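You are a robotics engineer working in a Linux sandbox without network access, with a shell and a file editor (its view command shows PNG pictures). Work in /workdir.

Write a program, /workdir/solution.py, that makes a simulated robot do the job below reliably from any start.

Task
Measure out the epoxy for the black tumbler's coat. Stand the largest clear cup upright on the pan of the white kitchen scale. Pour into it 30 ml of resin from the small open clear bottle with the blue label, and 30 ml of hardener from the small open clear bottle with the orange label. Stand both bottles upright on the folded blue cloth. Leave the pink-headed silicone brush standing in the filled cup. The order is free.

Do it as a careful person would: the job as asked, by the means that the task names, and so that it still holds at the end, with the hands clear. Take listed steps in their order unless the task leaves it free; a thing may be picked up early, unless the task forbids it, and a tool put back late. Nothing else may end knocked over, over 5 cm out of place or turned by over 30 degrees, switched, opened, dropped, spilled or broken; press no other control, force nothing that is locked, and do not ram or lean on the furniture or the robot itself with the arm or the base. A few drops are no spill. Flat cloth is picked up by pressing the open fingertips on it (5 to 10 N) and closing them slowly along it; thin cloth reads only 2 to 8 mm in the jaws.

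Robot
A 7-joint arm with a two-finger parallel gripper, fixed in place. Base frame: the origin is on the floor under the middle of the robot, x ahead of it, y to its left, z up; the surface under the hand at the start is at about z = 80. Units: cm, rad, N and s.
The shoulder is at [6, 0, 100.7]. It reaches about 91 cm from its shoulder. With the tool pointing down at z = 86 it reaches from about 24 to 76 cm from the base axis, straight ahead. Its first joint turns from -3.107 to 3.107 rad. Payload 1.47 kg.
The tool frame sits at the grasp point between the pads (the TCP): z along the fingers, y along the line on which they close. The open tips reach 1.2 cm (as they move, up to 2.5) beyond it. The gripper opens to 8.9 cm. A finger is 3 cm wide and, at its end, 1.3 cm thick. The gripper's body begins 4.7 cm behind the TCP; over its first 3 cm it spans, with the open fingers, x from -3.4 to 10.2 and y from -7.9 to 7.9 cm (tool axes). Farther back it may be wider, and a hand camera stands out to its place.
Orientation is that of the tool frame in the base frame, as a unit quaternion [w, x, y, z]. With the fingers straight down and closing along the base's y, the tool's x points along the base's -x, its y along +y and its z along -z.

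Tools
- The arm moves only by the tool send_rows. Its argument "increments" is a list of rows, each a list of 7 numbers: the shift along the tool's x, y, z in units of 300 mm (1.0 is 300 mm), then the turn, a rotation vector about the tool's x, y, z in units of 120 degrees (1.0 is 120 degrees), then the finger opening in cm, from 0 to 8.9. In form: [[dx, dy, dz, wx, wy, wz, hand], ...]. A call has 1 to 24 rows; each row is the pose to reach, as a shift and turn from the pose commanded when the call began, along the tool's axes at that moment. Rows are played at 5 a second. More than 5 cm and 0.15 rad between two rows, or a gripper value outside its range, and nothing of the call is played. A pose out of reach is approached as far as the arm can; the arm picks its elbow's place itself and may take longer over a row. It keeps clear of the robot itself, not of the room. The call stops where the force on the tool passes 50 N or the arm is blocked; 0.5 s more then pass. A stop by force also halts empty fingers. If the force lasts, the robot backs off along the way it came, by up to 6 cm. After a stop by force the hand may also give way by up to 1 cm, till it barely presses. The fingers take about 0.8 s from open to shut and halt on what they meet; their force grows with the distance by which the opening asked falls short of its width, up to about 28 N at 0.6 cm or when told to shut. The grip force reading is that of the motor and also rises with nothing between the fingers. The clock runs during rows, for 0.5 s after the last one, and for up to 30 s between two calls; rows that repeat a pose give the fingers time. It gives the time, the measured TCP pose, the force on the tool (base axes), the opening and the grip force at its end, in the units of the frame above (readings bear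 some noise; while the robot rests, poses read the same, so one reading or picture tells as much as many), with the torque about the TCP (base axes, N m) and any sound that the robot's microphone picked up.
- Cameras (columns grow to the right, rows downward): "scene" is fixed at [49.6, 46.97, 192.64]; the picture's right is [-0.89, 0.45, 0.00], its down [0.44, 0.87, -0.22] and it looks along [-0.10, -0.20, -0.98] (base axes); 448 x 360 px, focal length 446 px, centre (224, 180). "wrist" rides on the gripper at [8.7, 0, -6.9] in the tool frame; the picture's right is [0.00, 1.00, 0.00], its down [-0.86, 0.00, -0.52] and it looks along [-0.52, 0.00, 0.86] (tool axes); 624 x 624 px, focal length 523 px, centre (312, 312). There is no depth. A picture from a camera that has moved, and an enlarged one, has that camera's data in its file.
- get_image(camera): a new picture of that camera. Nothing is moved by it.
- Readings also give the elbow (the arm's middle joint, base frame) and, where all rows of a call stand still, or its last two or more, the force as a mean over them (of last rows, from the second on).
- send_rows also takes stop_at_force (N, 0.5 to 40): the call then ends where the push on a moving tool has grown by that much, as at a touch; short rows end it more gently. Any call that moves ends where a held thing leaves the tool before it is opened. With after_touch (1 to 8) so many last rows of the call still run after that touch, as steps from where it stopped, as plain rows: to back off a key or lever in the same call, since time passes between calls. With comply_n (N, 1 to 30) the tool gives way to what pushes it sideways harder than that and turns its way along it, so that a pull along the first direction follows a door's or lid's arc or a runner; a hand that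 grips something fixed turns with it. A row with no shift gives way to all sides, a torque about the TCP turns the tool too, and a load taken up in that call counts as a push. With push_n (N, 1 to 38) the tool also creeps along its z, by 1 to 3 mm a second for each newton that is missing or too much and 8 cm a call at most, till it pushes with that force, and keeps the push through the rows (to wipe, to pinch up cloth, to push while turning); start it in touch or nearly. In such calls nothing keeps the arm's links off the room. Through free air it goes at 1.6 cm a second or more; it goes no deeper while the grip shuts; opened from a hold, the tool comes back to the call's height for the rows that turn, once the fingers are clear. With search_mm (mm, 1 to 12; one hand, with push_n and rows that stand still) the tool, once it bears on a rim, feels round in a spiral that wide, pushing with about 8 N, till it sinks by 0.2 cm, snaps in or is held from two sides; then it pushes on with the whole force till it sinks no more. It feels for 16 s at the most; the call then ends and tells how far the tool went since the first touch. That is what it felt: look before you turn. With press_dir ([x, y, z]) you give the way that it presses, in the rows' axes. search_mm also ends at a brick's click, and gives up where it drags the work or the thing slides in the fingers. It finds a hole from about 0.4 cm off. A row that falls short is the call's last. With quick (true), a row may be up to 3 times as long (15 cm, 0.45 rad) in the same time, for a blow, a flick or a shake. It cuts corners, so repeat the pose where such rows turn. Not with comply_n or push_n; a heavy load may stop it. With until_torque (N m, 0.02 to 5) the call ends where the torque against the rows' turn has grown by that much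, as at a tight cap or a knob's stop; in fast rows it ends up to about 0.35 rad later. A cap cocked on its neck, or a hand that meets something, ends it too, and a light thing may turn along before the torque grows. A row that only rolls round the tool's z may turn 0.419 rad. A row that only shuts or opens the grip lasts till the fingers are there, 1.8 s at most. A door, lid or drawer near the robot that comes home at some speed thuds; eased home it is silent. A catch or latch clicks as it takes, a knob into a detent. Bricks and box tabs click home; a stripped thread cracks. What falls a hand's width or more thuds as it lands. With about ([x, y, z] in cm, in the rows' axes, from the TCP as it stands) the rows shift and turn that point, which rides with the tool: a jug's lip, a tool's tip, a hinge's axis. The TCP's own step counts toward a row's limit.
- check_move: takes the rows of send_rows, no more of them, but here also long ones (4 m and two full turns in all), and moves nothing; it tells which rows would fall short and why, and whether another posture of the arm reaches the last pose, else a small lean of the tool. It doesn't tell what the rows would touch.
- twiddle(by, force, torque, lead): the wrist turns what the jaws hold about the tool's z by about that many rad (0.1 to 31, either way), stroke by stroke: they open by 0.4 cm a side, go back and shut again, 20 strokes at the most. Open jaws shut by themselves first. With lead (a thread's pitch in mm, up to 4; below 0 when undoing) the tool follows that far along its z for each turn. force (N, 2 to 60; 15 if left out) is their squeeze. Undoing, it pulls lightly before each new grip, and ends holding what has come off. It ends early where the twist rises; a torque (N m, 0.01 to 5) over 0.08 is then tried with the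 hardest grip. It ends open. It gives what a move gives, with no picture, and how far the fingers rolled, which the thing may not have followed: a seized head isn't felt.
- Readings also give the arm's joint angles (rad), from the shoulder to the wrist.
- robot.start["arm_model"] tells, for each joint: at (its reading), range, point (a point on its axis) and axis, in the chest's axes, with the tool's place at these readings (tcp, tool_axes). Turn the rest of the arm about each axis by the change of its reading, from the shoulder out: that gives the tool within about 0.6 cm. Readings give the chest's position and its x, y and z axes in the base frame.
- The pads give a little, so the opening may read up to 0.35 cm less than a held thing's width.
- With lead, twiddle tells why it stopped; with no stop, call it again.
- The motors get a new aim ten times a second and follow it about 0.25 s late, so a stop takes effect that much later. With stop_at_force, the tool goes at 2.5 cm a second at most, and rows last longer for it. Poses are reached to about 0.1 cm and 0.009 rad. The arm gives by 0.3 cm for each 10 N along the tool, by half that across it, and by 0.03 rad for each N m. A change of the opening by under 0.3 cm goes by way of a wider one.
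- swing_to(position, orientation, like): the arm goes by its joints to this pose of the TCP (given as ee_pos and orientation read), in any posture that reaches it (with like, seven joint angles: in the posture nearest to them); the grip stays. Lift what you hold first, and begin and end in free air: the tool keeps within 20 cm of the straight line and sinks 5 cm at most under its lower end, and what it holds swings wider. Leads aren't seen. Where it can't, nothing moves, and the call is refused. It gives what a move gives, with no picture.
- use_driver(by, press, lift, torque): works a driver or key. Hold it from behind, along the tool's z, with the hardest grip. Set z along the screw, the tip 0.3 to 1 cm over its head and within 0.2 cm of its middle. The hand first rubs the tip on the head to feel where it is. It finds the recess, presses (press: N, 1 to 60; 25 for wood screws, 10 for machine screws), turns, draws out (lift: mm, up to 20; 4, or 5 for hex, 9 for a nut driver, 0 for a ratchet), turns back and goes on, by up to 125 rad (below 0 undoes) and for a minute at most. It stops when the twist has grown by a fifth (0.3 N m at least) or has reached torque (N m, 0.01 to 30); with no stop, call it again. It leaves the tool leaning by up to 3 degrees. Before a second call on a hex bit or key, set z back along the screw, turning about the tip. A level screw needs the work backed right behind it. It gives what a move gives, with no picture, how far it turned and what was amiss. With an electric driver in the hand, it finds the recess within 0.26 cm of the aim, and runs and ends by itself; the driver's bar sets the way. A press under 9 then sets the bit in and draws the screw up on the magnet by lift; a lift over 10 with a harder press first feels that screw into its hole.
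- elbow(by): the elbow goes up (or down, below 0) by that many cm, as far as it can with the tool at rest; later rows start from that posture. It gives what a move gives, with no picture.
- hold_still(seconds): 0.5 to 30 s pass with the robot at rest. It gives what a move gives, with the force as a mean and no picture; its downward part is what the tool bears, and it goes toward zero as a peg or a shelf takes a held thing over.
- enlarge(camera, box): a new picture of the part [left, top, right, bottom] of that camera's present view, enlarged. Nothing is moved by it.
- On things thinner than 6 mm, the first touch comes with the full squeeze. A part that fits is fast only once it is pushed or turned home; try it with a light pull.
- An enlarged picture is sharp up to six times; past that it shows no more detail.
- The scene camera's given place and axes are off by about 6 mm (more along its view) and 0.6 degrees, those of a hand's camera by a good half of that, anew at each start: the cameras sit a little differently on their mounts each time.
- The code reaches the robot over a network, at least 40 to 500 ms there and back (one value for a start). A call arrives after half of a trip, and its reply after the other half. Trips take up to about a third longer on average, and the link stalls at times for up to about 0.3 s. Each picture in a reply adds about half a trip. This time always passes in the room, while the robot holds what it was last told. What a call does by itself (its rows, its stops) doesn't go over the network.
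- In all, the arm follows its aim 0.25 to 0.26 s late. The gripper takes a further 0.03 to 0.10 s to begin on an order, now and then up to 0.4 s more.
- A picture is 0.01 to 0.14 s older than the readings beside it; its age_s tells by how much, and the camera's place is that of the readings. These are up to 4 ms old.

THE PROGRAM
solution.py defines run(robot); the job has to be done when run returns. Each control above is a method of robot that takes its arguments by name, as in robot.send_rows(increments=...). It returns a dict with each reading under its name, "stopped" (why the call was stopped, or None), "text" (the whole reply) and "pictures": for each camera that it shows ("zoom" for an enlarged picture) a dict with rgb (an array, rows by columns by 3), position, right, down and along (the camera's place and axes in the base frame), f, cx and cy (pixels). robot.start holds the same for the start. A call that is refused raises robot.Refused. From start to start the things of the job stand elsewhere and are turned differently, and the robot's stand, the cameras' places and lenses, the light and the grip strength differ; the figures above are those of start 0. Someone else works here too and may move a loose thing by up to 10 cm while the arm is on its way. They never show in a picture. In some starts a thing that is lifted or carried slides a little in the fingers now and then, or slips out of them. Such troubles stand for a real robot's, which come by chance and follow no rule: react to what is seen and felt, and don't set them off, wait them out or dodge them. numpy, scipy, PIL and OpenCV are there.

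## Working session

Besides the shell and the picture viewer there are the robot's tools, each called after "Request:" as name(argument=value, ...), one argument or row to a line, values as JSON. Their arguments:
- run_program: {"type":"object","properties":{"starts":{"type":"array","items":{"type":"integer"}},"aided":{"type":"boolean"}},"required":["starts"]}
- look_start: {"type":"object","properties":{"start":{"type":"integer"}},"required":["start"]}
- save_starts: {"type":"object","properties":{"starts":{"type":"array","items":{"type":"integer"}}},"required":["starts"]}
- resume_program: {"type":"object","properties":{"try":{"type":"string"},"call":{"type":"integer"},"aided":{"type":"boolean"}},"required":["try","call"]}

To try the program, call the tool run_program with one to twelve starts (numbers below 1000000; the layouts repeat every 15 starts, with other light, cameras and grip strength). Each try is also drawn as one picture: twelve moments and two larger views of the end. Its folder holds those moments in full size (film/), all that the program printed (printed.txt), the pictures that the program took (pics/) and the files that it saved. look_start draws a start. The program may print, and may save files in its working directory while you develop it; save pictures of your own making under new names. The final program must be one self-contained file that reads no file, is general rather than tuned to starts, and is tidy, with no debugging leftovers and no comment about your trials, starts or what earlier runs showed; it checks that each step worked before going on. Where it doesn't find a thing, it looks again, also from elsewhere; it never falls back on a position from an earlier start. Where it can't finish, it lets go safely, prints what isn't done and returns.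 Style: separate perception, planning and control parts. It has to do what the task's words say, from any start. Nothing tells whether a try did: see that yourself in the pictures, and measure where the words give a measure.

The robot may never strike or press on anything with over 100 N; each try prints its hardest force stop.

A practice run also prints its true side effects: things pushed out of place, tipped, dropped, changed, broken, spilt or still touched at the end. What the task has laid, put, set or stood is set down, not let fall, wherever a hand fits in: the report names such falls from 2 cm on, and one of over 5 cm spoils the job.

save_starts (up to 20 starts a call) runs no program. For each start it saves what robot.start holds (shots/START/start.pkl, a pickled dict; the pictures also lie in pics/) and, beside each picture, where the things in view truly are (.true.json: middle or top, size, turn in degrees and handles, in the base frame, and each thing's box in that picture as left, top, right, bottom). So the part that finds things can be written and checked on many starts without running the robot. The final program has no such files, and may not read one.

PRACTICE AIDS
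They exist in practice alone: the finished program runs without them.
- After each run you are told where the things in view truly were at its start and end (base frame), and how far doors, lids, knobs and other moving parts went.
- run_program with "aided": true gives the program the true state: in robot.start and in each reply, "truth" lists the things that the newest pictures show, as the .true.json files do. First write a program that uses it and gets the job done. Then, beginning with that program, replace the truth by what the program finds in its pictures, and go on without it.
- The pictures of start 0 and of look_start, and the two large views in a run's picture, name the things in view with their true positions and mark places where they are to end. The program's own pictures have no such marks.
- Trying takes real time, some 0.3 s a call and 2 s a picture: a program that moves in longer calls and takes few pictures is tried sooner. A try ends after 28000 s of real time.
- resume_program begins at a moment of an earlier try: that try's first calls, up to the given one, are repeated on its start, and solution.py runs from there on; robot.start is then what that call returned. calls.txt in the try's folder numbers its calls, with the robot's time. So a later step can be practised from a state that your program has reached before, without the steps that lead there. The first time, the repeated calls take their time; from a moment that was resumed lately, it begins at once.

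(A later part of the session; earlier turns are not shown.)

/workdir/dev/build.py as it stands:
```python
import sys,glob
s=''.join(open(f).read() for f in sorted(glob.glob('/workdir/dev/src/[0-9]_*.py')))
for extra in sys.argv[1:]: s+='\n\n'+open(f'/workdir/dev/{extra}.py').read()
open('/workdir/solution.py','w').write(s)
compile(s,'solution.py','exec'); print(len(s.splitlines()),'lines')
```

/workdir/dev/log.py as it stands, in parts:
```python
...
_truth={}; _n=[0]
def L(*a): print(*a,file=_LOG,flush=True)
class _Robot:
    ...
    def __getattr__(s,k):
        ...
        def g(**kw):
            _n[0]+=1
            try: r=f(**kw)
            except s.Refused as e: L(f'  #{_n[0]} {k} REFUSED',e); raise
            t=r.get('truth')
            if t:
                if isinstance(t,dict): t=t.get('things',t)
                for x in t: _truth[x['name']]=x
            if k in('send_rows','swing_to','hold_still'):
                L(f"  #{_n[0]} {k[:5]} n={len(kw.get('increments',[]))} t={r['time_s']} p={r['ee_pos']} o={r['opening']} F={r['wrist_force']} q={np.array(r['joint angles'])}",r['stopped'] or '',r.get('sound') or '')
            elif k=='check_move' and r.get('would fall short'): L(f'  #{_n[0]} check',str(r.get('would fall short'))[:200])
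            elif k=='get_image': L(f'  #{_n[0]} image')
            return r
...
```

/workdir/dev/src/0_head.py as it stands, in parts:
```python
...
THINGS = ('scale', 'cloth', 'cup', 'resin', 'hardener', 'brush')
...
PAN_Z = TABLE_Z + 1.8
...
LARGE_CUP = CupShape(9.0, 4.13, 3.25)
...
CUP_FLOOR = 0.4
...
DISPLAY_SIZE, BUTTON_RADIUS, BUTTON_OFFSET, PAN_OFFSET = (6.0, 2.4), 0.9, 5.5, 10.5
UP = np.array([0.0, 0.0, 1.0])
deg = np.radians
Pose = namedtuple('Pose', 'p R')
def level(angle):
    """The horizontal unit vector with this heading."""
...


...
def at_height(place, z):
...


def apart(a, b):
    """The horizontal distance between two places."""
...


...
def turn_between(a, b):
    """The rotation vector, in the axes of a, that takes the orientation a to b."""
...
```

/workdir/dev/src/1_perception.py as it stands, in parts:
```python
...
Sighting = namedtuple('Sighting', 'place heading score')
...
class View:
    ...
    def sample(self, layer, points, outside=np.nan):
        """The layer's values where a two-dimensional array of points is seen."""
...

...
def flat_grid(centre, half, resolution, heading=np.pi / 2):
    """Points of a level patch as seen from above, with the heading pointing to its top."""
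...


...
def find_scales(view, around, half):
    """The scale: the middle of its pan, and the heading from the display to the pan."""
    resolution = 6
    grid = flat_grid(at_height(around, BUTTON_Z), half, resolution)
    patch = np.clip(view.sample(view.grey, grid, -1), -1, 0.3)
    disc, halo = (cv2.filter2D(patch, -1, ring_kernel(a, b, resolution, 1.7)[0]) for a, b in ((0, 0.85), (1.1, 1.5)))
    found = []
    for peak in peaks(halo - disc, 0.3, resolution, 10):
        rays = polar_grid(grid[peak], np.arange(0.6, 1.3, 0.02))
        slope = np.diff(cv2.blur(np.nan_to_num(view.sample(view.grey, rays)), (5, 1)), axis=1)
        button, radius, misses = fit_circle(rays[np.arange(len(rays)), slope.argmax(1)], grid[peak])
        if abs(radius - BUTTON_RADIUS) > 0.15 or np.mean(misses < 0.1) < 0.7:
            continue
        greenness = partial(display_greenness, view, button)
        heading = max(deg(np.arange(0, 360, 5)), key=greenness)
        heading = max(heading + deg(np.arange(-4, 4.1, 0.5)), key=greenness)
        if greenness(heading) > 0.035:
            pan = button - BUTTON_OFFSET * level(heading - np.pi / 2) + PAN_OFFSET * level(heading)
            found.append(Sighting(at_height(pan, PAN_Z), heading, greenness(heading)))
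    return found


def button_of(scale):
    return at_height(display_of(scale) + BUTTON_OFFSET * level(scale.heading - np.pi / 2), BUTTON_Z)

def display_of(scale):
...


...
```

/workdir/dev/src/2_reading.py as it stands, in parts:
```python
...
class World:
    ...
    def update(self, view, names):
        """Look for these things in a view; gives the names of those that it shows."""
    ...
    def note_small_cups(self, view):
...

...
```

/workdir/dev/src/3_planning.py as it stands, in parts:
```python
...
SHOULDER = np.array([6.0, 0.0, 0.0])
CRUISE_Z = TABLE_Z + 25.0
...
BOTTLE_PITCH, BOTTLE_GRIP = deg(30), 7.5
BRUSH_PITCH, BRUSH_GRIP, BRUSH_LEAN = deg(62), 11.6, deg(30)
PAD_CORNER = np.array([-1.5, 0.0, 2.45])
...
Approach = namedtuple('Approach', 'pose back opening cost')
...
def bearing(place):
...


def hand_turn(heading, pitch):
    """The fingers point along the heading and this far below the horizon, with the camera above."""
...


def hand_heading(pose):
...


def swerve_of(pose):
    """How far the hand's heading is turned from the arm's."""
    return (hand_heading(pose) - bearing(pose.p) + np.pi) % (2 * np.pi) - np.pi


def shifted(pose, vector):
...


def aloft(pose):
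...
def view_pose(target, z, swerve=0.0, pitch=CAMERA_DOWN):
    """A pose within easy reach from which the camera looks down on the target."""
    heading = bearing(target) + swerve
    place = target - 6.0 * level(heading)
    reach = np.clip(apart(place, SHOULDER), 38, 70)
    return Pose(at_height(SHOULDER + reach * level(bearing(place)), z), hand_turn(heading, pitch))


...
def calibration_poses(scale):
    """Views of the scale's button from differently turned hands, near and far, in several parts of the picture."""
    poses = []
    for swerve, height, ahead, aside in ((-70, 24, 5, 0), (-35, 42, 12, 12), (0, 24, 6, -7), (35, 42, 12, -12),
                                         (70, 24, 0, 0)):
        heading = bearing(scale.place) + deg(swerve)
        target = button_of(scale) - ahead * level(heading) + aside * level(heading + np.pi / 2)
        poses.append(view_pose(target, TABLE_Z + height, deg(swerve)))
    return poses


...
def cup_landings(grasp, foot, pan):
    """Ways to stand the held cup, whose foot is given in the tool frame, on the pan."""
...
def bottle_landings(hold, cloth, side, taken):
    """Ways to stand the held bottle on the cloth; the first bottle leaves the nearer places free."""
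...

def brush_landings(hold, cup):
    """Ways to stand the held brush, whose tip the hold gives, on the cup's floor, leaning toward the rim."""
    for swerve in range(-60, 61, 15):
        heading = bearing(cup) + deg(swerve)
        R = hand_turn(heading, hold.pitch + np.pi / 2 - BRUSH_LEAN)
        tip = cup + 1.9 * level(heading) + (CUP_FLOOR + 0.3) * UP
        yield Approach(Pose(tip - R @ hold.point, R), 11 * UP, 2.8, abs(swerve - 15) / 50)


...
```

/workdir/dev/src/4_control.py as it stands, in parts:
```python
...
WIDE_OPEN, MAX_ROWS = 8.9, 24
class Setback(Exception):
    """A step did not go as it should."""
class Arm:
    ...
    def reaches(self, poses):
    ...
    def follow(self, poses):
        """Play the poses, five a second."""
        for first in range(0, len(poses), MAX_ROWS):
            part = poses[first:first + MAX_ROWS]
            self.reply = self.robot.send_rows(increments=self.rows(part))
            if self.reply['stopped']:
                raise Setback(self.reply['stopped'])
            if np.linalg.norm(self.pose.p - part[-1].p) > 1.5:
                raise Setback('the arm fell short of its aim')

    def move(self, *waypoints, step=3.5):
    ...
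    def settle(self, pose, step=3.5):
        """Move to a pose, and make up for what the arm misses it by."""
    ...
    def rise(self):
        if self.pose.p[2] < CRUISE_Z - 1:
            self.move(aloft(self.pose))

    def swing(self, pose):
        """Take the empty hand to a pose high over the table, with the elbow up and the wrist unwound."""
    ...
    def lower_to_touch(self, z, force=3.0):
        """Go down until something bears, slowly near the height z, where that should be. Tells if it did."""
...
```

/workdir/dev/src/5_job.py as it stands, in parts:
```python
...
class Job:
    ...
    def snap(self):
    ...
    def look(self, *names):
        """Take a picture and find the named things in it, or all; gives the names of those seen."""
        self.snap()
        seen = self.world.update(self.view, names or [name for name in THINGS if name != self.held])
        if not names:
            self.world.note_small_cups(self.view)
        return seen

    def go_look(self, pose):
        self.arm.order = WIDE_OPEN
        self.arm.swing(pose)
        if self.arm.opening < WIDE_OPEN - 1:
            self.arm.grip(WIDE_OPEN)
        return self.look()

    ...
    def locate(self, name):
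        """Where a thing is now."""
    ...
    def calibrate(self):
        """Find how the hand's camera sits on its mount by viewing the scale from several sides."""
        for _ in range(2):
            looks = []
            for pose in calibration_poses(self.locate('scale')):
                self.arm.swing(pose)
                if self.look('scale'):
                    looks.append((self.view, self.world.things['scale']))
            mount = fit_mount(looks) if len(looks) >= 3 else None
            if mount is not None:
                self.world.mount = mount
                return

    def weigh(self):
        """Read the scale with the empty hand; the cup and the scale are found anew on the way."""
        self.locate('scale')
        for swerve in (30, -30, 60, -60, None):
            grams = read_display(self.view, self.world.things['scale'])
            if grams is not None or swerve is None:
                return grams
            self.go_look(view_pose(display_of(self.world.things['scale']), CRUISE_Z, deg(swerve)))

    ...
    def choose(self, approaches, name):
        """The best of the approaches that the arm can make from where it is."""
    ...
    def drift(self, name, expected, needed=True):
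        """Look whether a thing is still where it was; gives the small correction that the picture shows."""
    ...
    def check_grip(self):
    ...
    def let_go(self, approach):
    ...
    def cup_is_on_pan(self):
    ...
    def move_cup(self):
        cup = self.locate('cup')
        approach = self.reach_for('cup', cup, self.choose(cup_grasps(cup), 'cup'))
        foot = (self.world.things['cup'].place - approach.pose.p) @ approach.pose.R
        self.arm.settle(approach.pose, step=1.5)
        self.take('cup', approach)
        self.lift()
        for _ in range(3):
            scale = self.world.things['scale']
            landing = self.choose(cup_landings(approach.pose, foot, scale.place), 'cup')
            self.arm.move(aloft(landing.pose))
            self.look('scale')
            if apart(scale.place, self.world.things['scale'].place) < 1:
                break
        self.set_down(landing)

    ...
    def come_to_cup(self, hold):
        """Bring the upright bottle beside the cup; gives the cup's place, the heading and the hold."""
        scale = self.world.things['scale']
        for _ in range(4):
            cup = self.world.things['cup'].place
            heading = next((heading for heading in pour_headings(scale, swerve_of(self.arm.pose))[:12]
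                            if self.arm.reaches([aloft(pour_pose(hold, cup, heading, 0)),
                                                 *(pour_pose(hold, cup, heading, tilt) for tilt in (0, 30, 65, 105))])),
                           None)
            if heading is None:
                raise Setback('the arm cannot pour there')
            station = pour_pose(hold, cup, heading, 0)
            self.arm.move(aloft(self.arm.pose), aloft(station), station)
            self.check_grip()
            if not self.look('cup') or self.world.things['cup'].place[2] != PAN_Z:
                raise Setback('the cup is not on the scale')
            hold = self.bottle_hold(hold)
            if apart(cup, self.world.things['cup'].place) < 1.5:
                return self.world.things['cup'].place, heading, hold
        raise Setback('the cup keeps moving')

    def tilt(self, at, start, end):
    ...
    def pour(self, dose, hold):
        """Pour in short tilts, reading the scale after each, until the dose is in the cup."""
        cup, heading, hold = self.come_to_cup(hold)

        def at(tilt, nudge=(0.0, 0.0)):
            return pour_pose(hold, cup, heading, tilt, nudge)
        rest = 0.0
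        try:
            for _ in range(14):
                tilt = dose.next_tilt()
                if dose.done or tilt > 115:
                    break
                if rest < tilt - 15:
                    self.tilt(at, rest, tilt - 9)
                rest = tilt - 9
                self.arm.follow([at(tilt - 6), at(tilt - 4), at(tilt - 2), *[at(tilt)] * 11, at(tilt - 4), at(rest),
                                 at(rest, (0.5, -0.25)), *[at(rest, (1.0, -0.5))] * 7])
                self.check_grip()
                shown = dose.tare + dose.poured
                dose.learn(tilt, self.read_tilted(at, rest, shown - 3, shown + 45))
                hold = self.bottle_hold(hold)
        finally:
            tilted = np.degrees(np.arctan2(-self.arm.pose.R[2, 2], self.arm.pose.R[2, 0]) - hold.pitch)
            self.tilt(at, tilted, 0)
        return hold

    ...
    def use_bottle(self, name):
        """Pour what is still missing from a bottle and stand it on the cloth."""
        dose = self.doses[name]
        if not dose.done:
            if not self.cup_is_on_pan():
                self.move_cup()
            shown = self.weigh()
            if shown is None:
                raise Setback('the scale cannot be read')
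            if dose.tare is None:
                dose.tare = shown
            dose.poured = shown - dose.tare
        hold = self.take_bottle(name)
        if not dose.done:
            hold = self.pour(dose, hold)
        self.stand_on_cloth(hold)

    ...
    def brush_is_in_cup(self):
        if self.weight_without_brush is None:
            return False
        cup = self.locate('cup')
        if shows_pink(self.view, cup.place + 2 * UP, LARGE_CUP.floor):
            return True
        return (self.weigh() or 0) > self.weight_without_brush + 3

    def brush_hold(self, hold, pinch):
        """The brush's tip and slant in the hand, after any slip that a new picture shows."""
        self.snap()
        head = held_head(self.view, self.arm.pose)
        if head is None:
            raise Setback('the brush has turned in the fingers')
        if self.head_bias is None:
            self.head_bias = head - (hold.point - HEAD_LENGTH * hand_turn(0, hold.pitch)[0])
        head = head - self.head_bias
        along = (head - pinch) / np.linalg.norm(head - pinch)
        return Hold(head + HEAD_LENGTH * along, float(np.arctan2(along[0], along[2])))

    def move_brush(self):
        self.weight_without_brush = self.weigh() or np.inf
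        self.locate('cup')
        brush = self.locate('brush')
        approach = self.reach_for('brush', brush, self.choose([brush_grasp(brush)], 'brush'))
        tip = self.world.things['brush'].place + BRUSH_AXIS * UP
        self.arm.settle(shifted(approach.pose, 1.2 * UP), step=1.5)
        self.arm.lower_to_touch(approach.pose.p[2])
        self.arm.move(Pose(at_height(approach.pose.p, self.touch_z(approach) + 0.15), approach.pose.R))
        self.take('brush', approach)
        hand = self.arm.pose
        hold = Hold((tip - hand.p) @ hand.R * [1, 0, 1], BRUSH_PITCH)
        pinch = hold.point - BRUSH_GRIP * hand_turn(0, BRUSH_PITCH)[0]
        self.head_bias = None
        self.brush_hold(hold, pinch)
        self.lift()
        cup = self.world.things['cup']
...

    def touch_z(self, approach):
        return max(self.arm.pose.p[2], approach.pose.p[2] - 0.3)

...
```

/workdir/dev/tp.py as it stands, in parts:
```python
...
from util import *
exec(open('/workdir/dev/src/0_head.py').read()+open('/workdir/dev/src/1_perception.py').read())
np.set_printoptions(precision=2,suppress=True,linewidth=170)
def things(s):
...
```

```bash
cd /workdir; python3 - <<'E'
def sub(f,*pairs):
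    p='/workdir/dev/src/'+f; s=open(p).read()
    for a,b in pairs:
        assert s.count(a)==1,(f,a,s.count(a))
        s=s.replace(a,b)
    open(p,'w').write(s)
sub('1_perception.py',
('''        if greenness(heading) > 0.035:
            pan = button - BUTTON_OFFSET * level(heading - np.pi / 2) + PAN_OFFSET * level(heading)
            found.append(Sighting(at_height(pan, PAN_Z), heading, greenness(heading)))
''','''        pan = button - BUTTON_OFFSET * level(heading - np.pi / 2) + PAN_OFFSET * level(heading)
        body = flat_grid(pan - 7.5 * level(heading), (7, 1), 4, heading)
        white = np.mean((view.sample(view.lit, body, 0) > 0.5) & (np.abs(view.sample(view.colours['blue'], body)) < 0.25)
                        & (np.abs(view.sample(view.colours['green'], body)) < 0.06))
        if 0.025 < greenness(heading) < 0.12 and white > 0.5:
            found.append(Sighting(at_height(pan, PAN_Z), heading, greenness(heading) * white))
'''))
sub('3_planning.py',
("apart(place, SHOULDER), 38, 70)","apart(place, SHOULDER), 41, 70)"),
("(0, 24, 6, -7)","(0, 24, 6, 3)"),
("deg(62), 11.6, deg(30)","deg(58), 11.6, deg(30)"),
('''def swerve_of(pose):''','''def hand_pitch(pose):
    return float(np.arctan2(-pose.R[2, 2], pose.R[2, 0]))


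def swerve_of(pose):'''),
('''def brush_landings(hold, cup):
    """Ways to stand the held brush, whose tip the hold gives, on the cup's floor, leaning toward the rim."""
    for swerve in range(-60, 61, 15):
        heading = bearing(cup) + deg(swerve)
        R = hand_turn(heading, hold.pitch + np.pi / 2 - BRUSH_LEAN)
        tip = cup + 1.9 * level(heading) + (CUP_FLOOR + 0.3) * UP
        yield Approach(Pose(tip - R @ hold.point, R), 11 * UP, 2.8, abs(swerve - 15) / 50)
''','''def brush_route(hold, cup, heading):
    """The held brush's tip goes in over the rim and down to the cup's floor, while the brush rises to its lean."""
    poses = []
    for height, lean in ((LARGE_CUP.height + 2.5, BRUSH_LEAN + deg(22)), (5.5, BRUSH_LEAN + deg(8)),
                         (CUP_FLOOR + 1.8, BRUSH_LEAN), (CUP_FLOOR + 0.3, BRUSH_LEAN)):
        R = hand_turn(heading, hold.pitch + np.pi / 2 - lean)
        poses.append(Pose(cup + 1.9 * level(heading) + height * UP - R @ hold.point, R))
    return poses
'''))
sub('4_control.py',
('''        if self.pose.p[2] < CRUISE_Z - 1:
            self.move(aloft(self.pose))
''','''        """Go up clear of all things; a hand that is pitched past the vertical comes back on the way."""
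        pose = aloft(self.pose)
        if hand_pitch(pose) > deg(90):
            pose = Pose(pose.p, hand_turn(hand_heading(pose), deg(75)))
        if self.pose.p[2] < CRUISE_Z - 1.5:
            self.move(pose)

    def raise_elbow(self):
        """Undo the elbow's drift to the side."""
        if abs(self.reply['joint angles'][2]) > 0.45:
            try:
                self.reply = self.robot.elbow(by=30)
            except self.robot.Refused:
                pass
'''),
('''        if self.reply['stopped']:
            raise Setback(self.reply['stopped'])

    def grip''','''        if self.reply['stopped']:
            raise Setback(self.reply['stopped'])
        self.raise_elbow()

    def grip'''))
s=open('dev/src/5_job.py').read()
a=s.index("        cup = self.world.things['cup']\n        self.arm.move(view_pose"); b=s.index("    def touch_z")
s=s[:a]+'''        cup = self.world.things['cup']
        self.arm.move(view_pose(cup.place - 3 * level(bearing(cup.place)), CRUISE_Z, deg(15), BRUSH_PITCH))
        self.arm.raise_elbow()
        cup = cup.place + self.drift('cup', cup)
        hold = self.brush_hold(hold, pinch)
        heading = next((heading for heading in bearing(cup) + deg([15, 30, -15, -30, 45, -45, 60, -60, 80, -80])
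                        if self.arm.reaches(brush_route(hold, cup, heading))), None)
        if heading is None:
            raise Setback('the arm finds no way with the brush')
        self.arm.settle(brush_route(hold, cup, heading)[0])
        self.snap()
        *way, landing = brush_route(self.brush_hold(hold, pinch), cup, heading)
        self.arm.move(*way, step=1.5)
        self.arm.lower_to_touch(landing.p[2] + 0.5, 2.0)
        self.let_go(Approach(landing, -4 * landing.R[:, 2], 2.8, 0.0))

'''+s[b:]
open('dev/src/5_job.py','w').write(s)
sub('5_job.py',
('''after any slip that a new picture shows."""
        self.snap()
''','''after any slip that the last picture shows."""
'''),
('''        self.head_bias = None
''','''        self.head_bias = None
        self.snap()
'''),
('''        self.locate('scale')
        return 'cup' in self.look('cup') and apart(*(self.world.things[name].place for name in ('cup', 'scale'))) < 2.5
''','''        scale = self.locate('scale')
        return 'cup' in self.seen and apart(self.world.things['cup'].place, scale.place) < 2.5
'''),
('''        seen = self.world.update(self.view, names or [name for name in THINGS if name != self.held])
        if not names:
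            self.world.note_small_cups(self.view)
        return seen''','''        self.seen = self.world.update(self.view, names or [name for name in THINGS if name != self.held])
        if not names:
            self.world.note_small_cups(self.view)
        return self.seen'''),
('''        self.arm.order = WIDE_OPEN
        self.arm.swing(pose)
        if self.arm.opening < WIDE_OPEN - 1:
            self.arm.grip(WIDE_OPEN)
''','''        if np.linalg.norm(pose.p - self.arm.pose.p) > 1 or np.linalg.norm(turn_between(pose.R, self.arm.pose.R)) > 0.05:
            self.arm.swing(pose)
        if self.arm.order < WIDE_OPEN:
            self.arm.grip(WIDE_OPEN)
'''),
('''        """Read the scale with the empty hand; the cup and the scale are found anew on the way."""
        self.locate('scale')
''','''        """Read the scale in the last picture, or else from other sides."""
'''),
('''                self.move_cup()
            shown''','''                self.move_cup()
                if not self.cup_is_on_pan():
                    raise Setback('the cup is not on the scale')
            shown'''),
('''        self.weight_without_brush = self.weigh() or np.inf
        self.locate('cup')
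''','''        self.locate('scale')
        self.weight_without_brush = self.weigh() or np.inf
'''),
('''        return (self.weigh() or 0)''','''        self.locate('scale')
        return (self.weigh() or 0)'''),
('''        for _ in range(3):
            scale = self.world.things['scale']
            landing = self.choose(cup_landings(approach.pose, foot, scale.place), 'cup')
            self.arm.move(aloft(landing.pose))
            self.look('scale')
            if apart(scale.place, self.world.things['scale'].place) < 1:
                break
''','''        self.arm.move(view_pose(display_of(self.world.things['scale']), CRUISE_Z + 3, 0.0, deg(82)))
        self.check_grip()
        self.look('scale')
        landing = self.choose(cup_landings(approach.pose, foot, self.world.things['scale'].place), 'cup')
        self.arm.move(aloft(landing.pose))
'''),
('''        for _ in range(4):
            cloth = self.world.things['cloth']
            landing = self.choose(bottle_landings(hold, cloth, side, taken), name)
            outlook = aloft(shifted(landing.pose, -9 * level(hand_heading(landing.pose))))
            self.arm.move(shifted(outlook, 3 * UP))
            self.check_grip()
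            self.look('cloth')
            if apart(cloth.place, self.world.things['cloth'].place) < 1.5:
                break
        self.arm.move(aloft(landing.pose))
''','''        landing = self.choose(bottle_landings(hold, self.world.things['cloth'], side, taken), name)
        self.arm.move(aloft(landing.pose))
        self.snap()
'''),
("np.degrees(np.arctan2(-self.arm.pose.R[2, 2], self.arm.pose.R[2, 0]) - hold.pitch)","np.degrees(hand_pitch(self.arm.pose) - hold.pitch)"),
)
s=open('dev/log.py').read().replace("('send_rows','swing_to','hold_still')","('send_rows','swing_to','hold_still','elbow')")
s=s.replace("                for x in t: _truth[x['name']]=x\n","""                for x in t:
                    o=_truth.get(x['name']); c=lambda y: np.array(y.get('centre',y.get('top')),float)
                    if o and np.linalg.norm(c(o)-c(x))>0.6: L('    TRUE',x['name'],c(o),'->',c(x),x.get('yaw'),x.get('tilt'))
                    _truth[x['name']]=x
""")
open('dev/log.py','w').write(s)
E
python3 dev/tp.py scale; python3 dev/build.py log nopour
```

```text
1 scale 0:+0.03,-0.12 h45.00 s0.06 | 3:+0.15,+0.02 h45.00 s0.06
3 scale 0:-0.35,+0.27 h45.00 s0.06 | 2:+0.12,+0.31 h45.00 s0.06 | 3:+0.25,+0.18 h45.00 s0.05
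4 scale 0:-0.05,-0.13 h45.00 s0.05 | 2:-0.14,-0.11 h45.00 s0.06 | 3:-0.24,+0.25 h45.00 s0.05
5 scale 2:+0.36,-0.06 h45.00 s0.05 | 3:+0.37,-0.08 h45.00 s0.06
6 scale 2:-0.27,-1.07 h45.50 s0.05 | 3:-0.66,-0.72 h45.00 s0.06
7 scale 0:+0.74,-0.13 h45.00 s0.06 | 2:-0.07,-0.46 h45.00 s0.06 | 3:-0.27,-0.08 h45.00 s0.06
8 scale 0:+0.33,+0.11 h44.50 s0.05 | 2:+0.22,-0.29 h44.50 s0.06 | 3:+0.23,-0.22 h44.50 s0.06
11 scale 2:+0.28,-0.04 h45.00 s0.06 | 3:+0.19,-0.06 h45.00 s0.05
12 scale 0:+0.31,-0.02 h45.00 s0.05 | 2:-0.35,+0.16 h45.50 s0.06 | 3:-0.35,+0.20 h45.50 s0.03
13 scale 0:+0.06,+0.44 h45.00 s0.06 | 2:+0.48,+0.02 h45.00 s0.05 | 3:+0.34,-0.05 h45.00 s0.06
1.156524419784546
1327 lines
```

Request:
run_program(
  starts=[16,17,18,19,20,22,23,24],
  aided=true,
)

```text
start 16: the program ran to its end; ended at 319 s after 203 calls; force stops 0; side effects: none; picture: runs/012_start16/film.png
truly, at the start (base frame, cm): large mixing cup middle [70.4, 16.4, 84.5], turned -97.0 degrees; kitchen scale pan top [46.5, 32.4, 81.8], turned -45.0 degrees; fast resin bottle middle [28.5, 35.9, 86.9], turned -128.0 degrees; folded cleaning cloth middle [18.0, 56.1, 81.0], turned -158.0 degrees; fast hardener bottle middle [56.5, 12.3, 86.9], turned -133.0 degrees; silicone brush middle [64.1, -0.8, 80.5], turned -45.0 degrees; big cup top [70.4, 16.4, 80.4], turned -97.0 degrees
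truly, at the end (base frame, cm): large mixing cup middle [46.6, 32.7, 86.3], turned -70.0 degrees; kitchen scale pan top [46.5, 32.4, 81.8], turned -45.0 degrees; fast resin bottle middle [13.8, 57.8, 88.9], turned -104.0 degrees; folded cleaning cloth middle [18.0, 56.1, 81.0], turned -158.0 degrees; fast hardener bottle middle [22.6, 54.2, 88.9], turned -63.0 degrees; silicone brush middle [45.4, 31.1, 88.9], turned -39.0 degrees; big cup top [46.6, 32.7, 82.2], turned -70.0 degrees; kitchen scale middle [45.2, 31.1, 80.9], turned -45.0 degrees; kitchen scale tare button middle [43.1, 21.2, 81.9], slid to -0.0 (shut 0.0, open 0.2); mixing cup middle [42.0, 59.1, 83.3], turned -48.0 degrees; turner switch middle [59.8, 60.4, 94.1], turned to -12.0 degrees (shut -12.0, open 12.0); drive socket middle [63.4, 56.8, 89.6], turned to 0.0 degrees (shut 0.0, open 360.0); cup turner middle [68.3, 51.9, 86.9], turned -45.0 degrees; turner arm middle [74.6, 45.6, 89.6], turned 135.0 degrees; mixing cup middle [36.7, 65.8, 83.3], turned -63.0 degrees
truly, parts that move: turner switch turns from -12 (shut) to 12 (open) degrees: -12 at the start, -12 to -12 on the way, -12 at the end; drive socket turns from 0 (shut) to 360 (open) degrees: 0 at the start, 0 to 0 on the way, 0 at the end; kitchen scale tare button slides from 0 (shut) to 2 (open) mm: -0 at the start, -0 to -0 on the way, -0 at the end
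Setback: nothing bears the cup
resin: 31 g; hardener: 31 g
Done.

start 17: the program ran to its end; ended at 240 s after 160 calls; force stops 0; side effects: none; picture: runs/012_start17/film.png
truly, at the start (base frame, cm): large mixing cup middle [59.6, 10.4, 84.5], turned -139.0 degrees; kitchen scale pan top [46.5, 32.4, 81.8], turned -45.0 degrees; fast resin bottle middle [36.5, 48.2, 86.9], turned 18.0 degrees; folded cleaning cloth middle [16.6, 55.1, 81.0], turned 65.0 degrees; fast hardener bottle middle [51.8, 16.2, 86.9], turned 154.0 degrees; silicone brush middle [64.1, -0.8, 80.5], turned -45.0 degrees; big cup top [59.6, 10.4, 80.4], turned -139.0 degrees; kitchen scale middle [45.3, 31.1, 80.9], turned -45.0 degrees; kitchen scale tare button middle [43.1, 21.1, 81.9], slid to -0.0 (shut 0.0, open 0.2); mixing cup middle [42.1, 59.0, 83.3], turned -49.0 degrees
truly, at the end (base frame, cm): large mixing cup middle [46.8, 32.4, 86.3], turned -112.0 degrees; kitchen scale pan top [46.5, 32.4, 81.8], turned -45.0 degrees; fast resin bottle middle [13.9, 56.0, 88.9], turned 42.0 degrees; folded cleaning cloth middle [16.6, 55.1, 81.0], turned 65.0 degrees; fast hardener bottle middle [18.2, 50.4, 88.9], turned -149.0 degrees; silicone brush middle [45.4, 30.8, 89.0], turned -45.0 degrees; big cup top [46.8, 32.4, 82.2], turned -112.0 degrees; kitchen scale middle [45.3, 31.1, 80.9], turned -45.0 degrees; kitchen scale tare button middle [43.1, 21.1, 81.9], slid to -0.0 (shut 0.0, open 0.2); mixing cup middle [42.1, 59.0, 83.3], turned -49.0 degrees; cup turner middle [68.3, 51.8, 86.9], turned -45.0 degrees; mixing cup middle [36.8, 65.8, 83.3], turned -63.0 degrees
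truly, parts that move: kitchen scale tare button slides from 0 (shut) to 2 (open) mm: -0 at the start, -0 to -0 on the way, -0 at the end; turner switch turns from -12 (shut) to 12 (open) degrees: -12 at the start, -12 to -12 on the way, -12 at the end; drive socket turns from 0 (shut) to 360 (open) degrees: 0 at the start, 0 to 0 on the way, 0 at the end
resin: 31 g; hardener: 31 g
Done.

start 18: the program ran to its end; ended at 373 s after 188 calls; force stops 0; side effects: none; picture: runs/012_start18/film.png
truly, at the start (base frame, cm): large mixing cup middle [55.4, 24.0, 84.5], turned -67.0 degrees; kitchen scale pan top [46.5, 39.5, 81.8], turned -45.0 degrees; fast resin bottle middle [39.1, 52.4, 86.9], turned 12.0 degrees; folded cleaning cloth middle [18.9, 59.1, 81.0], turned -170.0 degrees; fast hardener bottle middle [60.3, 11.8, 86.9], turned 82.0 degrees; silicone brush middle [64.1, 6.2, 80.5], turned -45.0 degrees; big cup top [55.4, 24.0, 80.4], turned -67.0 degrees; kitchen scale tare button middle [43.1, 28.2, 81.9], slid to -0.0 (shut 0.0, open 0.2)
truly, at the end (base frame, cm): large mixing cup middle [46.4, 39.5, 86.3], turned -53.0 degrees; fast resin bottle middle [15.8, 61.3, 88.9], turned 37.0 degrees; folded cleaning cloth middle [18.9, 59.1, 81.0], turned -170.0 degrees; fast hardener bottle middle [22.6, 56.4, 88.9], turned 143.0 degrees; silicone brush middle [45.4, 37.7, 89.0], turned -47.0 degrees; big cup top [46.4, 39.5, 82.2], turned -53.0 degrees; kitchen scale tare button middle [43.1, 28.2, 81.9], slid to -0.0 (shut 0.0, open 0.2); kitchen scale middle [45.2, 38.2, 80.9], turned -45.0 degrees; mixing cup middle [42.0, 66.1, 83.3], turned -48.0 degrees; turner switch middle [59.8, 67.4, 94.1], turned to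 -12.0 degrees (shut -12.0, open 12.0); drive socket middle [63.4, 63.9, 89.6], turned to 0.0 degrees (shut 0.0, open 360.0); cup turner middle [68.3, 58.9, 86.9], turned -45.0 degrees; turner arm middle [74.6, 52.7, 89.6], turned 135.0 degrees; mixing cup middle [36.7, 72.8, 83.3], turned -63.0 degrees
truly, parts that move: kitchen scale tare button slides from 0 (shut) to 2 (open) mm: -0 at the start, -0 to -0 on the way, -0 at the end; turner switch turns from -12 (shut) to 12 (open) degrees: -12 at the start, -12 to -12 on the way, -12 at the end; drive socket turns from 0 (shut) to 360 (open) degrees: 0 at the start, 0 to 0 on the way, 0 at the end
Setback: the brush is not in the fingers
resin: 31 g; hardener: 31 g
Done.

start 19: the program ran to its end; ended at 230 s after 158 calls; force stops 0; side effects: none; picture: runs/012_start19/film.png
truly, at the start (base frame, cm): large mixing cup middle [80.3, 16.7, 84.5], turned 25.0 degrees; kitchen scale pan top [46.5, 39.5, 81.8], turned -45.0 degrees; fast resin bottle middle [30.5, 47.9, 86.9], turned 94.0 degrees; folded cleaning cloth middle [18.1, 61.5, 81.0], turned 142.0 degrees; fast hardener bottle middle [58.6, 25.8, 86.9], turned -71.0 degrees; silicone brush middle [64.1, 6.2, 80.5], turned -45.0 degrees; big cup top [80.3, 16.7, 80.4], turned 25.0 degrees; kitchen scale tare button middle [43.1, 28.2, 81.9], slid to -0.0 (shut 0.0, open 0.2)
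truly, at the end (base frame, cm): large mixing cup middle [46.5, 39.4, 86.3], turned 56.0 degrees; kitchen scale pan top [46.5, 39.5, 81.8], turned -45.0 degrees; fast resin bottle middle [13.1, 60.7, 88.9], turned 115.0 degrees; folded cleaning cloth middle [18.1, 61.5, 81.0], turned 142.0 degrees; fast hardener bottle middle [18.5, 56.5, 88.9], turned -9.0 degrees; silicone brush middle [45.4, 37.7, 88.9], turned -37.0 degrees; big cup top [46.5, 39.4, 82.2], turned 56.0 degrees; kitchen scale tare button middle [43.1, 28.2, 81.9], slid to -0.0 (shut 0.0, open 0.2); kitchen scale middle [45.2, 38.2, 80.9], turned -45.0 degrees; mixing cup middle [42.0, 66.1, 83.3], turned -48.0 degrees; drive socket middle [63.4, 63.9, 89.6], turned to 0.0 degrees (shut 0.0, open 360.0); cup turner middle [68.3, 58.9, 86.9], turned -45.0 degrees; turner arm middle [74.6, 52.7, 89.6], turned 135.0 degrees; mixing cup middle [36.7, 72.8, 83.3], turned -63.0 degrees
truly, parts that move: kitchen scale tare button slides from 0 (shut) to 2 (open) mm: -0 at the start, -0 to -0 on the way, -0 at the end; drive socket turns from 0 (shut) to 360 (open) degrees: 0 at the start, 0 to 0 on the way, 0 at the end
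resin: 31 g; hardener: 31 g
Done.

start 20: the program ran to its end; ended at 284 s after 180 calls; force stops 0; side effects: none; picture: runs/012_start20/film.png
truly, at the start (base frame, cm): large mixing cup middle [73.8, -5.3, 84.5], turned 6.0 degrees; kitchen scale pan top [43.0, 28.9, 81.8], turned -45.0 degrees; fast resin bottle middle [27.3, 39.3, 86.9], turned -116.0 degrees; folded cleaning cloth middle [14.0, 50.8, 81.0], turned 45.0 degrees; fast hardener bottle middle [55.2, 8.4, 86.9], turned 54.0 degrees; silicone brush middle [60.6, -4.4, 80.5], turned -45.0 degrees; big cup top [73.8, -5.3, 80.4], turned 6.0 degrees; kitchen scale tare button middle [39.5, 17.6, 81.9], slid to -0.0 (shut 0.0, open 0.2); kitchen scale middle [41.7, 27.6, 80.9], turned -45.0 degrees
truly, at the end (base frame, cm): large mixing cup middle [43.3, 28.9, 86.3], turned 48.0 degrees; kitchen scale pan top [43.0, 28.9, 81.8], turned -45.0 degrees; fast resin bottle middle [9.5, 50.3, 88.9], turned -94.0 degrees; folded cleaning cloth middle [14.0, 50.8, 81.0], turned 45.0 degrees; fast hardener bottle middle [19.0, 50.7, 88.9], turned 144.0 degrees; silicone brush middle [42.0, 27.2, 89.0], turned -44.0 degrees; big cup top [43.3, 28.9, 82.2], turned 48.0 degrees; kitchen scale middle [41.7, 27.6, 80.9], turned -45.0 degrees; kitchen scale tare button middle [39.5, 17.6, 81.9], slid to -0.0 (shut 0.0, open 0.2); mixing cup middle [38.5, 55.5, 83.3], turned -48.0 degrees; turner switch middle [56.2, 56.8, 94.1], turned to -12.0 degrees (shut -12.0, open 12.0); drive socket middle [59.9, 53.3, 89.6], turned to 0.0 degrees (shut 0.0, open 360.0); cup turner middle [64.7, 48.3, 86.9], turned -45.0 degrees; turner arm middle [71.0, 42.1, 89.6], turned 135.0 degrees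; mixing cup middle [33.2, 62.2, 83.3], turned -63.0 degrees
truly, parts that move: kitchen scale tare button slides from 0 (shut) to 2 (open) mm: -0 at the start, -0 to -0 on the way, -0 at the end; turner switch turns from -12 (shut) to 12 (open) degrees: -12 at the start, -12 to -12 on the way, -12 at the end; drive socket turns from 0 (shut) to 360 (open) degrees: 0 at the start, 0 to 0 on the way, 0 at the end
Setback: the brush has been moved
resin: 31 g; hardener: 31 g
Done.

start 22: the program ran to its end; ended at 1244 s after 519 calls; force stops 0; side effects: none; picture: runs/012_start22/film.png
truly, at the start (base frame, cm): large mixing cup middle [60.1, 21.8, 84.5], turned 99.0 degrees; kitchen scale pan top [43.0, 35.9, 81.8], turned -45.0 degrees; fast resin bottle middle [21.8, 42.8, 86.9], turned -21.0 degrees; folded cleaning cloth middle [16.2, 58.7, 81.0], turned -45.0 degrees; fast hardener bottle middle [70.7, 10.9, 86.9], turned -28.0 degrees; silicone brush middle [60.6, 2.7, 80.5], turned -45.0 degrees; big cup top [60.1, 21.8, 80.4], turned 99.0 degrees; kitchen scale tare button middle [39.5, 24.7, 81.9], slid to -0.0 (shut 0.0, open 0.2); kitchen scale middle [41.7, 34.7, 80.9], turned -45.0 degrees
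truly, at the end (base frame, cm): large mixing cup middle [42.9, 36.0, 86.3], turned 120.0 degrees; kitchen scale pan top [43.0, 35.9, 81.8], turned -45.0 degrees; fast resin bottle middle [11.5, 58.1, 88.9], turned -7.0 degrees; folded cleaning cloth middle [16.2, 58.7, 81.0], turned -45.0 degrees; fast hardener bottle middle [18.5, 56.0, 88.9], turned 70.0 degrees; silicone brush middle [41.8, 34.4, 89.0], turned -33.0 degrees; big cup top [42.9, 36.0, 82.2], turned 120.0 degrees; kitchen scale tare button middle [39.5, 24.7, 81.9], slid to -0.0 (shut 0.0, open 0.2); kitchen scale middle [41.7, 34.7, 80.9], turned -45.0 degrees; mixing cup middle [38.5, 62.6, 83.3], turned -48.0 degrees; turner switch middle [56.2, 63.9, 94.1], turned to -12.0 degrees (shut -12.0, open 12.0); drive socket middle [59.9, 60.4, 89.6], turned to 0.0 degrees (shut 0.0, open 360.0); cup turner middle [64.7, 55.4, 86.9], turned -45.0 degrees; turner arm middle [71.0, 49.2, 89.6], turned 135.0 degrees; mixing cup middle [33.2, 69.3, 83.3], turned -63.0 degrees
truly, parts that move: kitchen scale tare button slides from 0 (shut) to 2 (open) mm: -0 at the start, -0 to -0 on the way, -0 at the end; turner switch turns from -12 (shut) to 12 (open) degrees: -12 at the start, -12 to -12 on the way, -12 at the end; drive socket turns from 0 (shut) to 360 (open) degrees: 0 at the start, 0 to 0 on the way, 0 at the end
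Setback: the cloth is not to be seen
Setback: the cloth is not to be seen
Setback: the cloth is not to be seen
Setback: the cloth is not to be seen
Setback: the cloth is not to be seen
Setback: the cloth is not to be seen
Setback: the cloth is not to be seen
Setback: the cloth is not to be seen
Setback: the cloth is not to be seen
Setback: the cloth is not to be seen
Setback: the cloth is not to be seen
Setback: the cloth is not to be seen
resin: 31 g; hardener: 31 g
Not done: the resin is poured and its bottle stands on the cloth; the hardener is poured and its bottle stands on the cloth

start 23: the program ran to its end; ended at 233 s after 161 calls; force stops 0; side effects: none; picture: runs/012_start23/film.png
truly, at the start (base frame, cm): large mixing cup middle [75.8, 17.7, 84.5], turned 151.0 degrees; kitchen scale pan top [46.5, 39.5, 81.8], turned -45.0 degrees; fast resin bottle middle [40.6, 54.8, 86.9], turned 115.0 degrees; folded cleaning cloth middle [20.6, 59.3, 81.0], turned 115.0 degrees; fast hardener bottle middle [48.8, 20.0, 86.9], turned -36.0 degrees; silicone brush middle [64.1, 6.2, 80.5], turned -45.0 degrees; big cup top [75.8, 17.7, 80.4], turned 151.0 degrees; kitchen scale tare button middle [43.1, 28.2, 81.9], slid to -0.0 (shut 0.0, open 0.2); kitchen scale middle [45.2, 38.2, 80.9], turned -45.0 degrees
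truly, at the end (base frame, cm): large mixing cup middle [46.6, 39.6, 86.3], turned 178.0 degrees; kitchen scale pan top [46.5, 39.5, 81.8], turned -45.0 degrees; fast resin bottle middle [16.5, 60.7, 88.9], turned 137.0 degrees; folded cleaning cloth middle [20.6, 59.3, 81.0], turned 115.0 degrees; fast hardener bottle middle [24.9, 57.5, 88.9], turned 21.0 degrees; silicone brush middle [45.2, 37.8, 89.1], turned -39.0 degrees; big cup top [46.6, 39.6, 82.2], turned 178.0 degrees; kitchen scale tare button middle [43.1, 28.2, 81.9], slid to -0.0 (shut 0.0, open 0.2); kitchen scale middle [45.2, 38.2, 80.9], turned -45.0 degrees; mixing cup middle [42.0, 66.1, 83.3], turned -48.0 degrees; cup turner middle [68.3, 58.9, 86.9], turned -45.0 degrees; mixing cup middle [36.7, 72.8, 83.3], turned -63.0 degrees
truly, parts that move: kitchen scale tare button slides from 0 (shut) to 2 (open) mm: -0 at the start, -0 to -0 on the way, -0 at the end; turner switch turns from -12 (shut) to 12 (open) degrees: -12 at the start, -12 to -12 on the way, -12 at the end; drive socket turns from 0 (shut) to 360 (open) degrees: 0 at the start, 0 to 0 on the way, 0 at the end
resin: 31 g; hardener: 31 g
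Done.

start 24: the program ran to its end; ended at 293 s after 158 calls; force stops 0; side effects: none; picture: runs/012_start24/film.png
truly, at the start (base frame, cm): large mixing cup middle [72.1, 24.5, 84.5], turned 41.0 degrees; kitchen scale pan top [50.1, 35.9, 81.8], turned -45.0 degrees; fast resin bottle middle [37.6, 43.7, 86.9], turned -15.0 degrees; folded cleaning cloth middle [18.1, 56.4, 81.0], turned 48.0 degrees; fast hardener bottle middle [62.2, 27.4, 86.9], turned 57.0 degrees; silicone brush middle [67.7, 2.7, 80.5], turned -45.0 degrees; big cup top [72.1, 24.5, 80.4], turned 41.0 degrees; kitchen scale tare button middle [46.6, 24.7, 81.9], slid to -0.0 (shut 0.0, open 0.2); kitchen scale middle [48.8, 34.6, 80.9], turned -45.0 degrees
truly, at the end (base frame, cm): large mixing cup middle [50.4, 35.9, 86.3], turned 40.0 degrees; kitchen scale pan top [50.1, 35.9, 81.8], turned -45.0 degrees; fast resin bottle middle [14.0, 56.0, 88.9], turned 13.0 degrees; folded cleaning cloth middle [18.1, 56.4, 81.0], turned 48.0 degrees; fast hardener bottle middle [20.8, 53.7, 88.9], turned 135.0 degrees; silicone brush middle [49.2, 34.3, 89.0], turned -44.0 degrees; big cup top [50.4, 35.9, 82.2], turned 40.0 degrees; kitchen scale middle [48.8, 34.6, 80.9], turned -45.0 degrees; kitchen scale tare button middle [46.6, 24.7, 81.9], slid to -0.0 (shut 0.0, open 0.2); mixing cup middle [45.6, 62.6, 83.3], turned -49.0 degrees; cup turner middle [71.8, 55.4, 86.9], turned -45.0 degrees; mixing cup middle [40.3, 69.3, 83.3], turned -63.0 degrees
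truly, parts that move: kitchen scale tare button slides from 0 (shut) to 2 (open) mm: -0 at the start, -0 to -0 on the way, -0 at the end; turner switch turns from -12 (shut) to 12 (open) degrees: -12 at the start, -12 to -12 on the way, -12 at the end; drive socket turns from 0 (shut) to 360 (open) degrees: 0 at the start, 0 to 0 on the way, 0 at the end
resin: 31 g; hardener: 31 g
Done.
```

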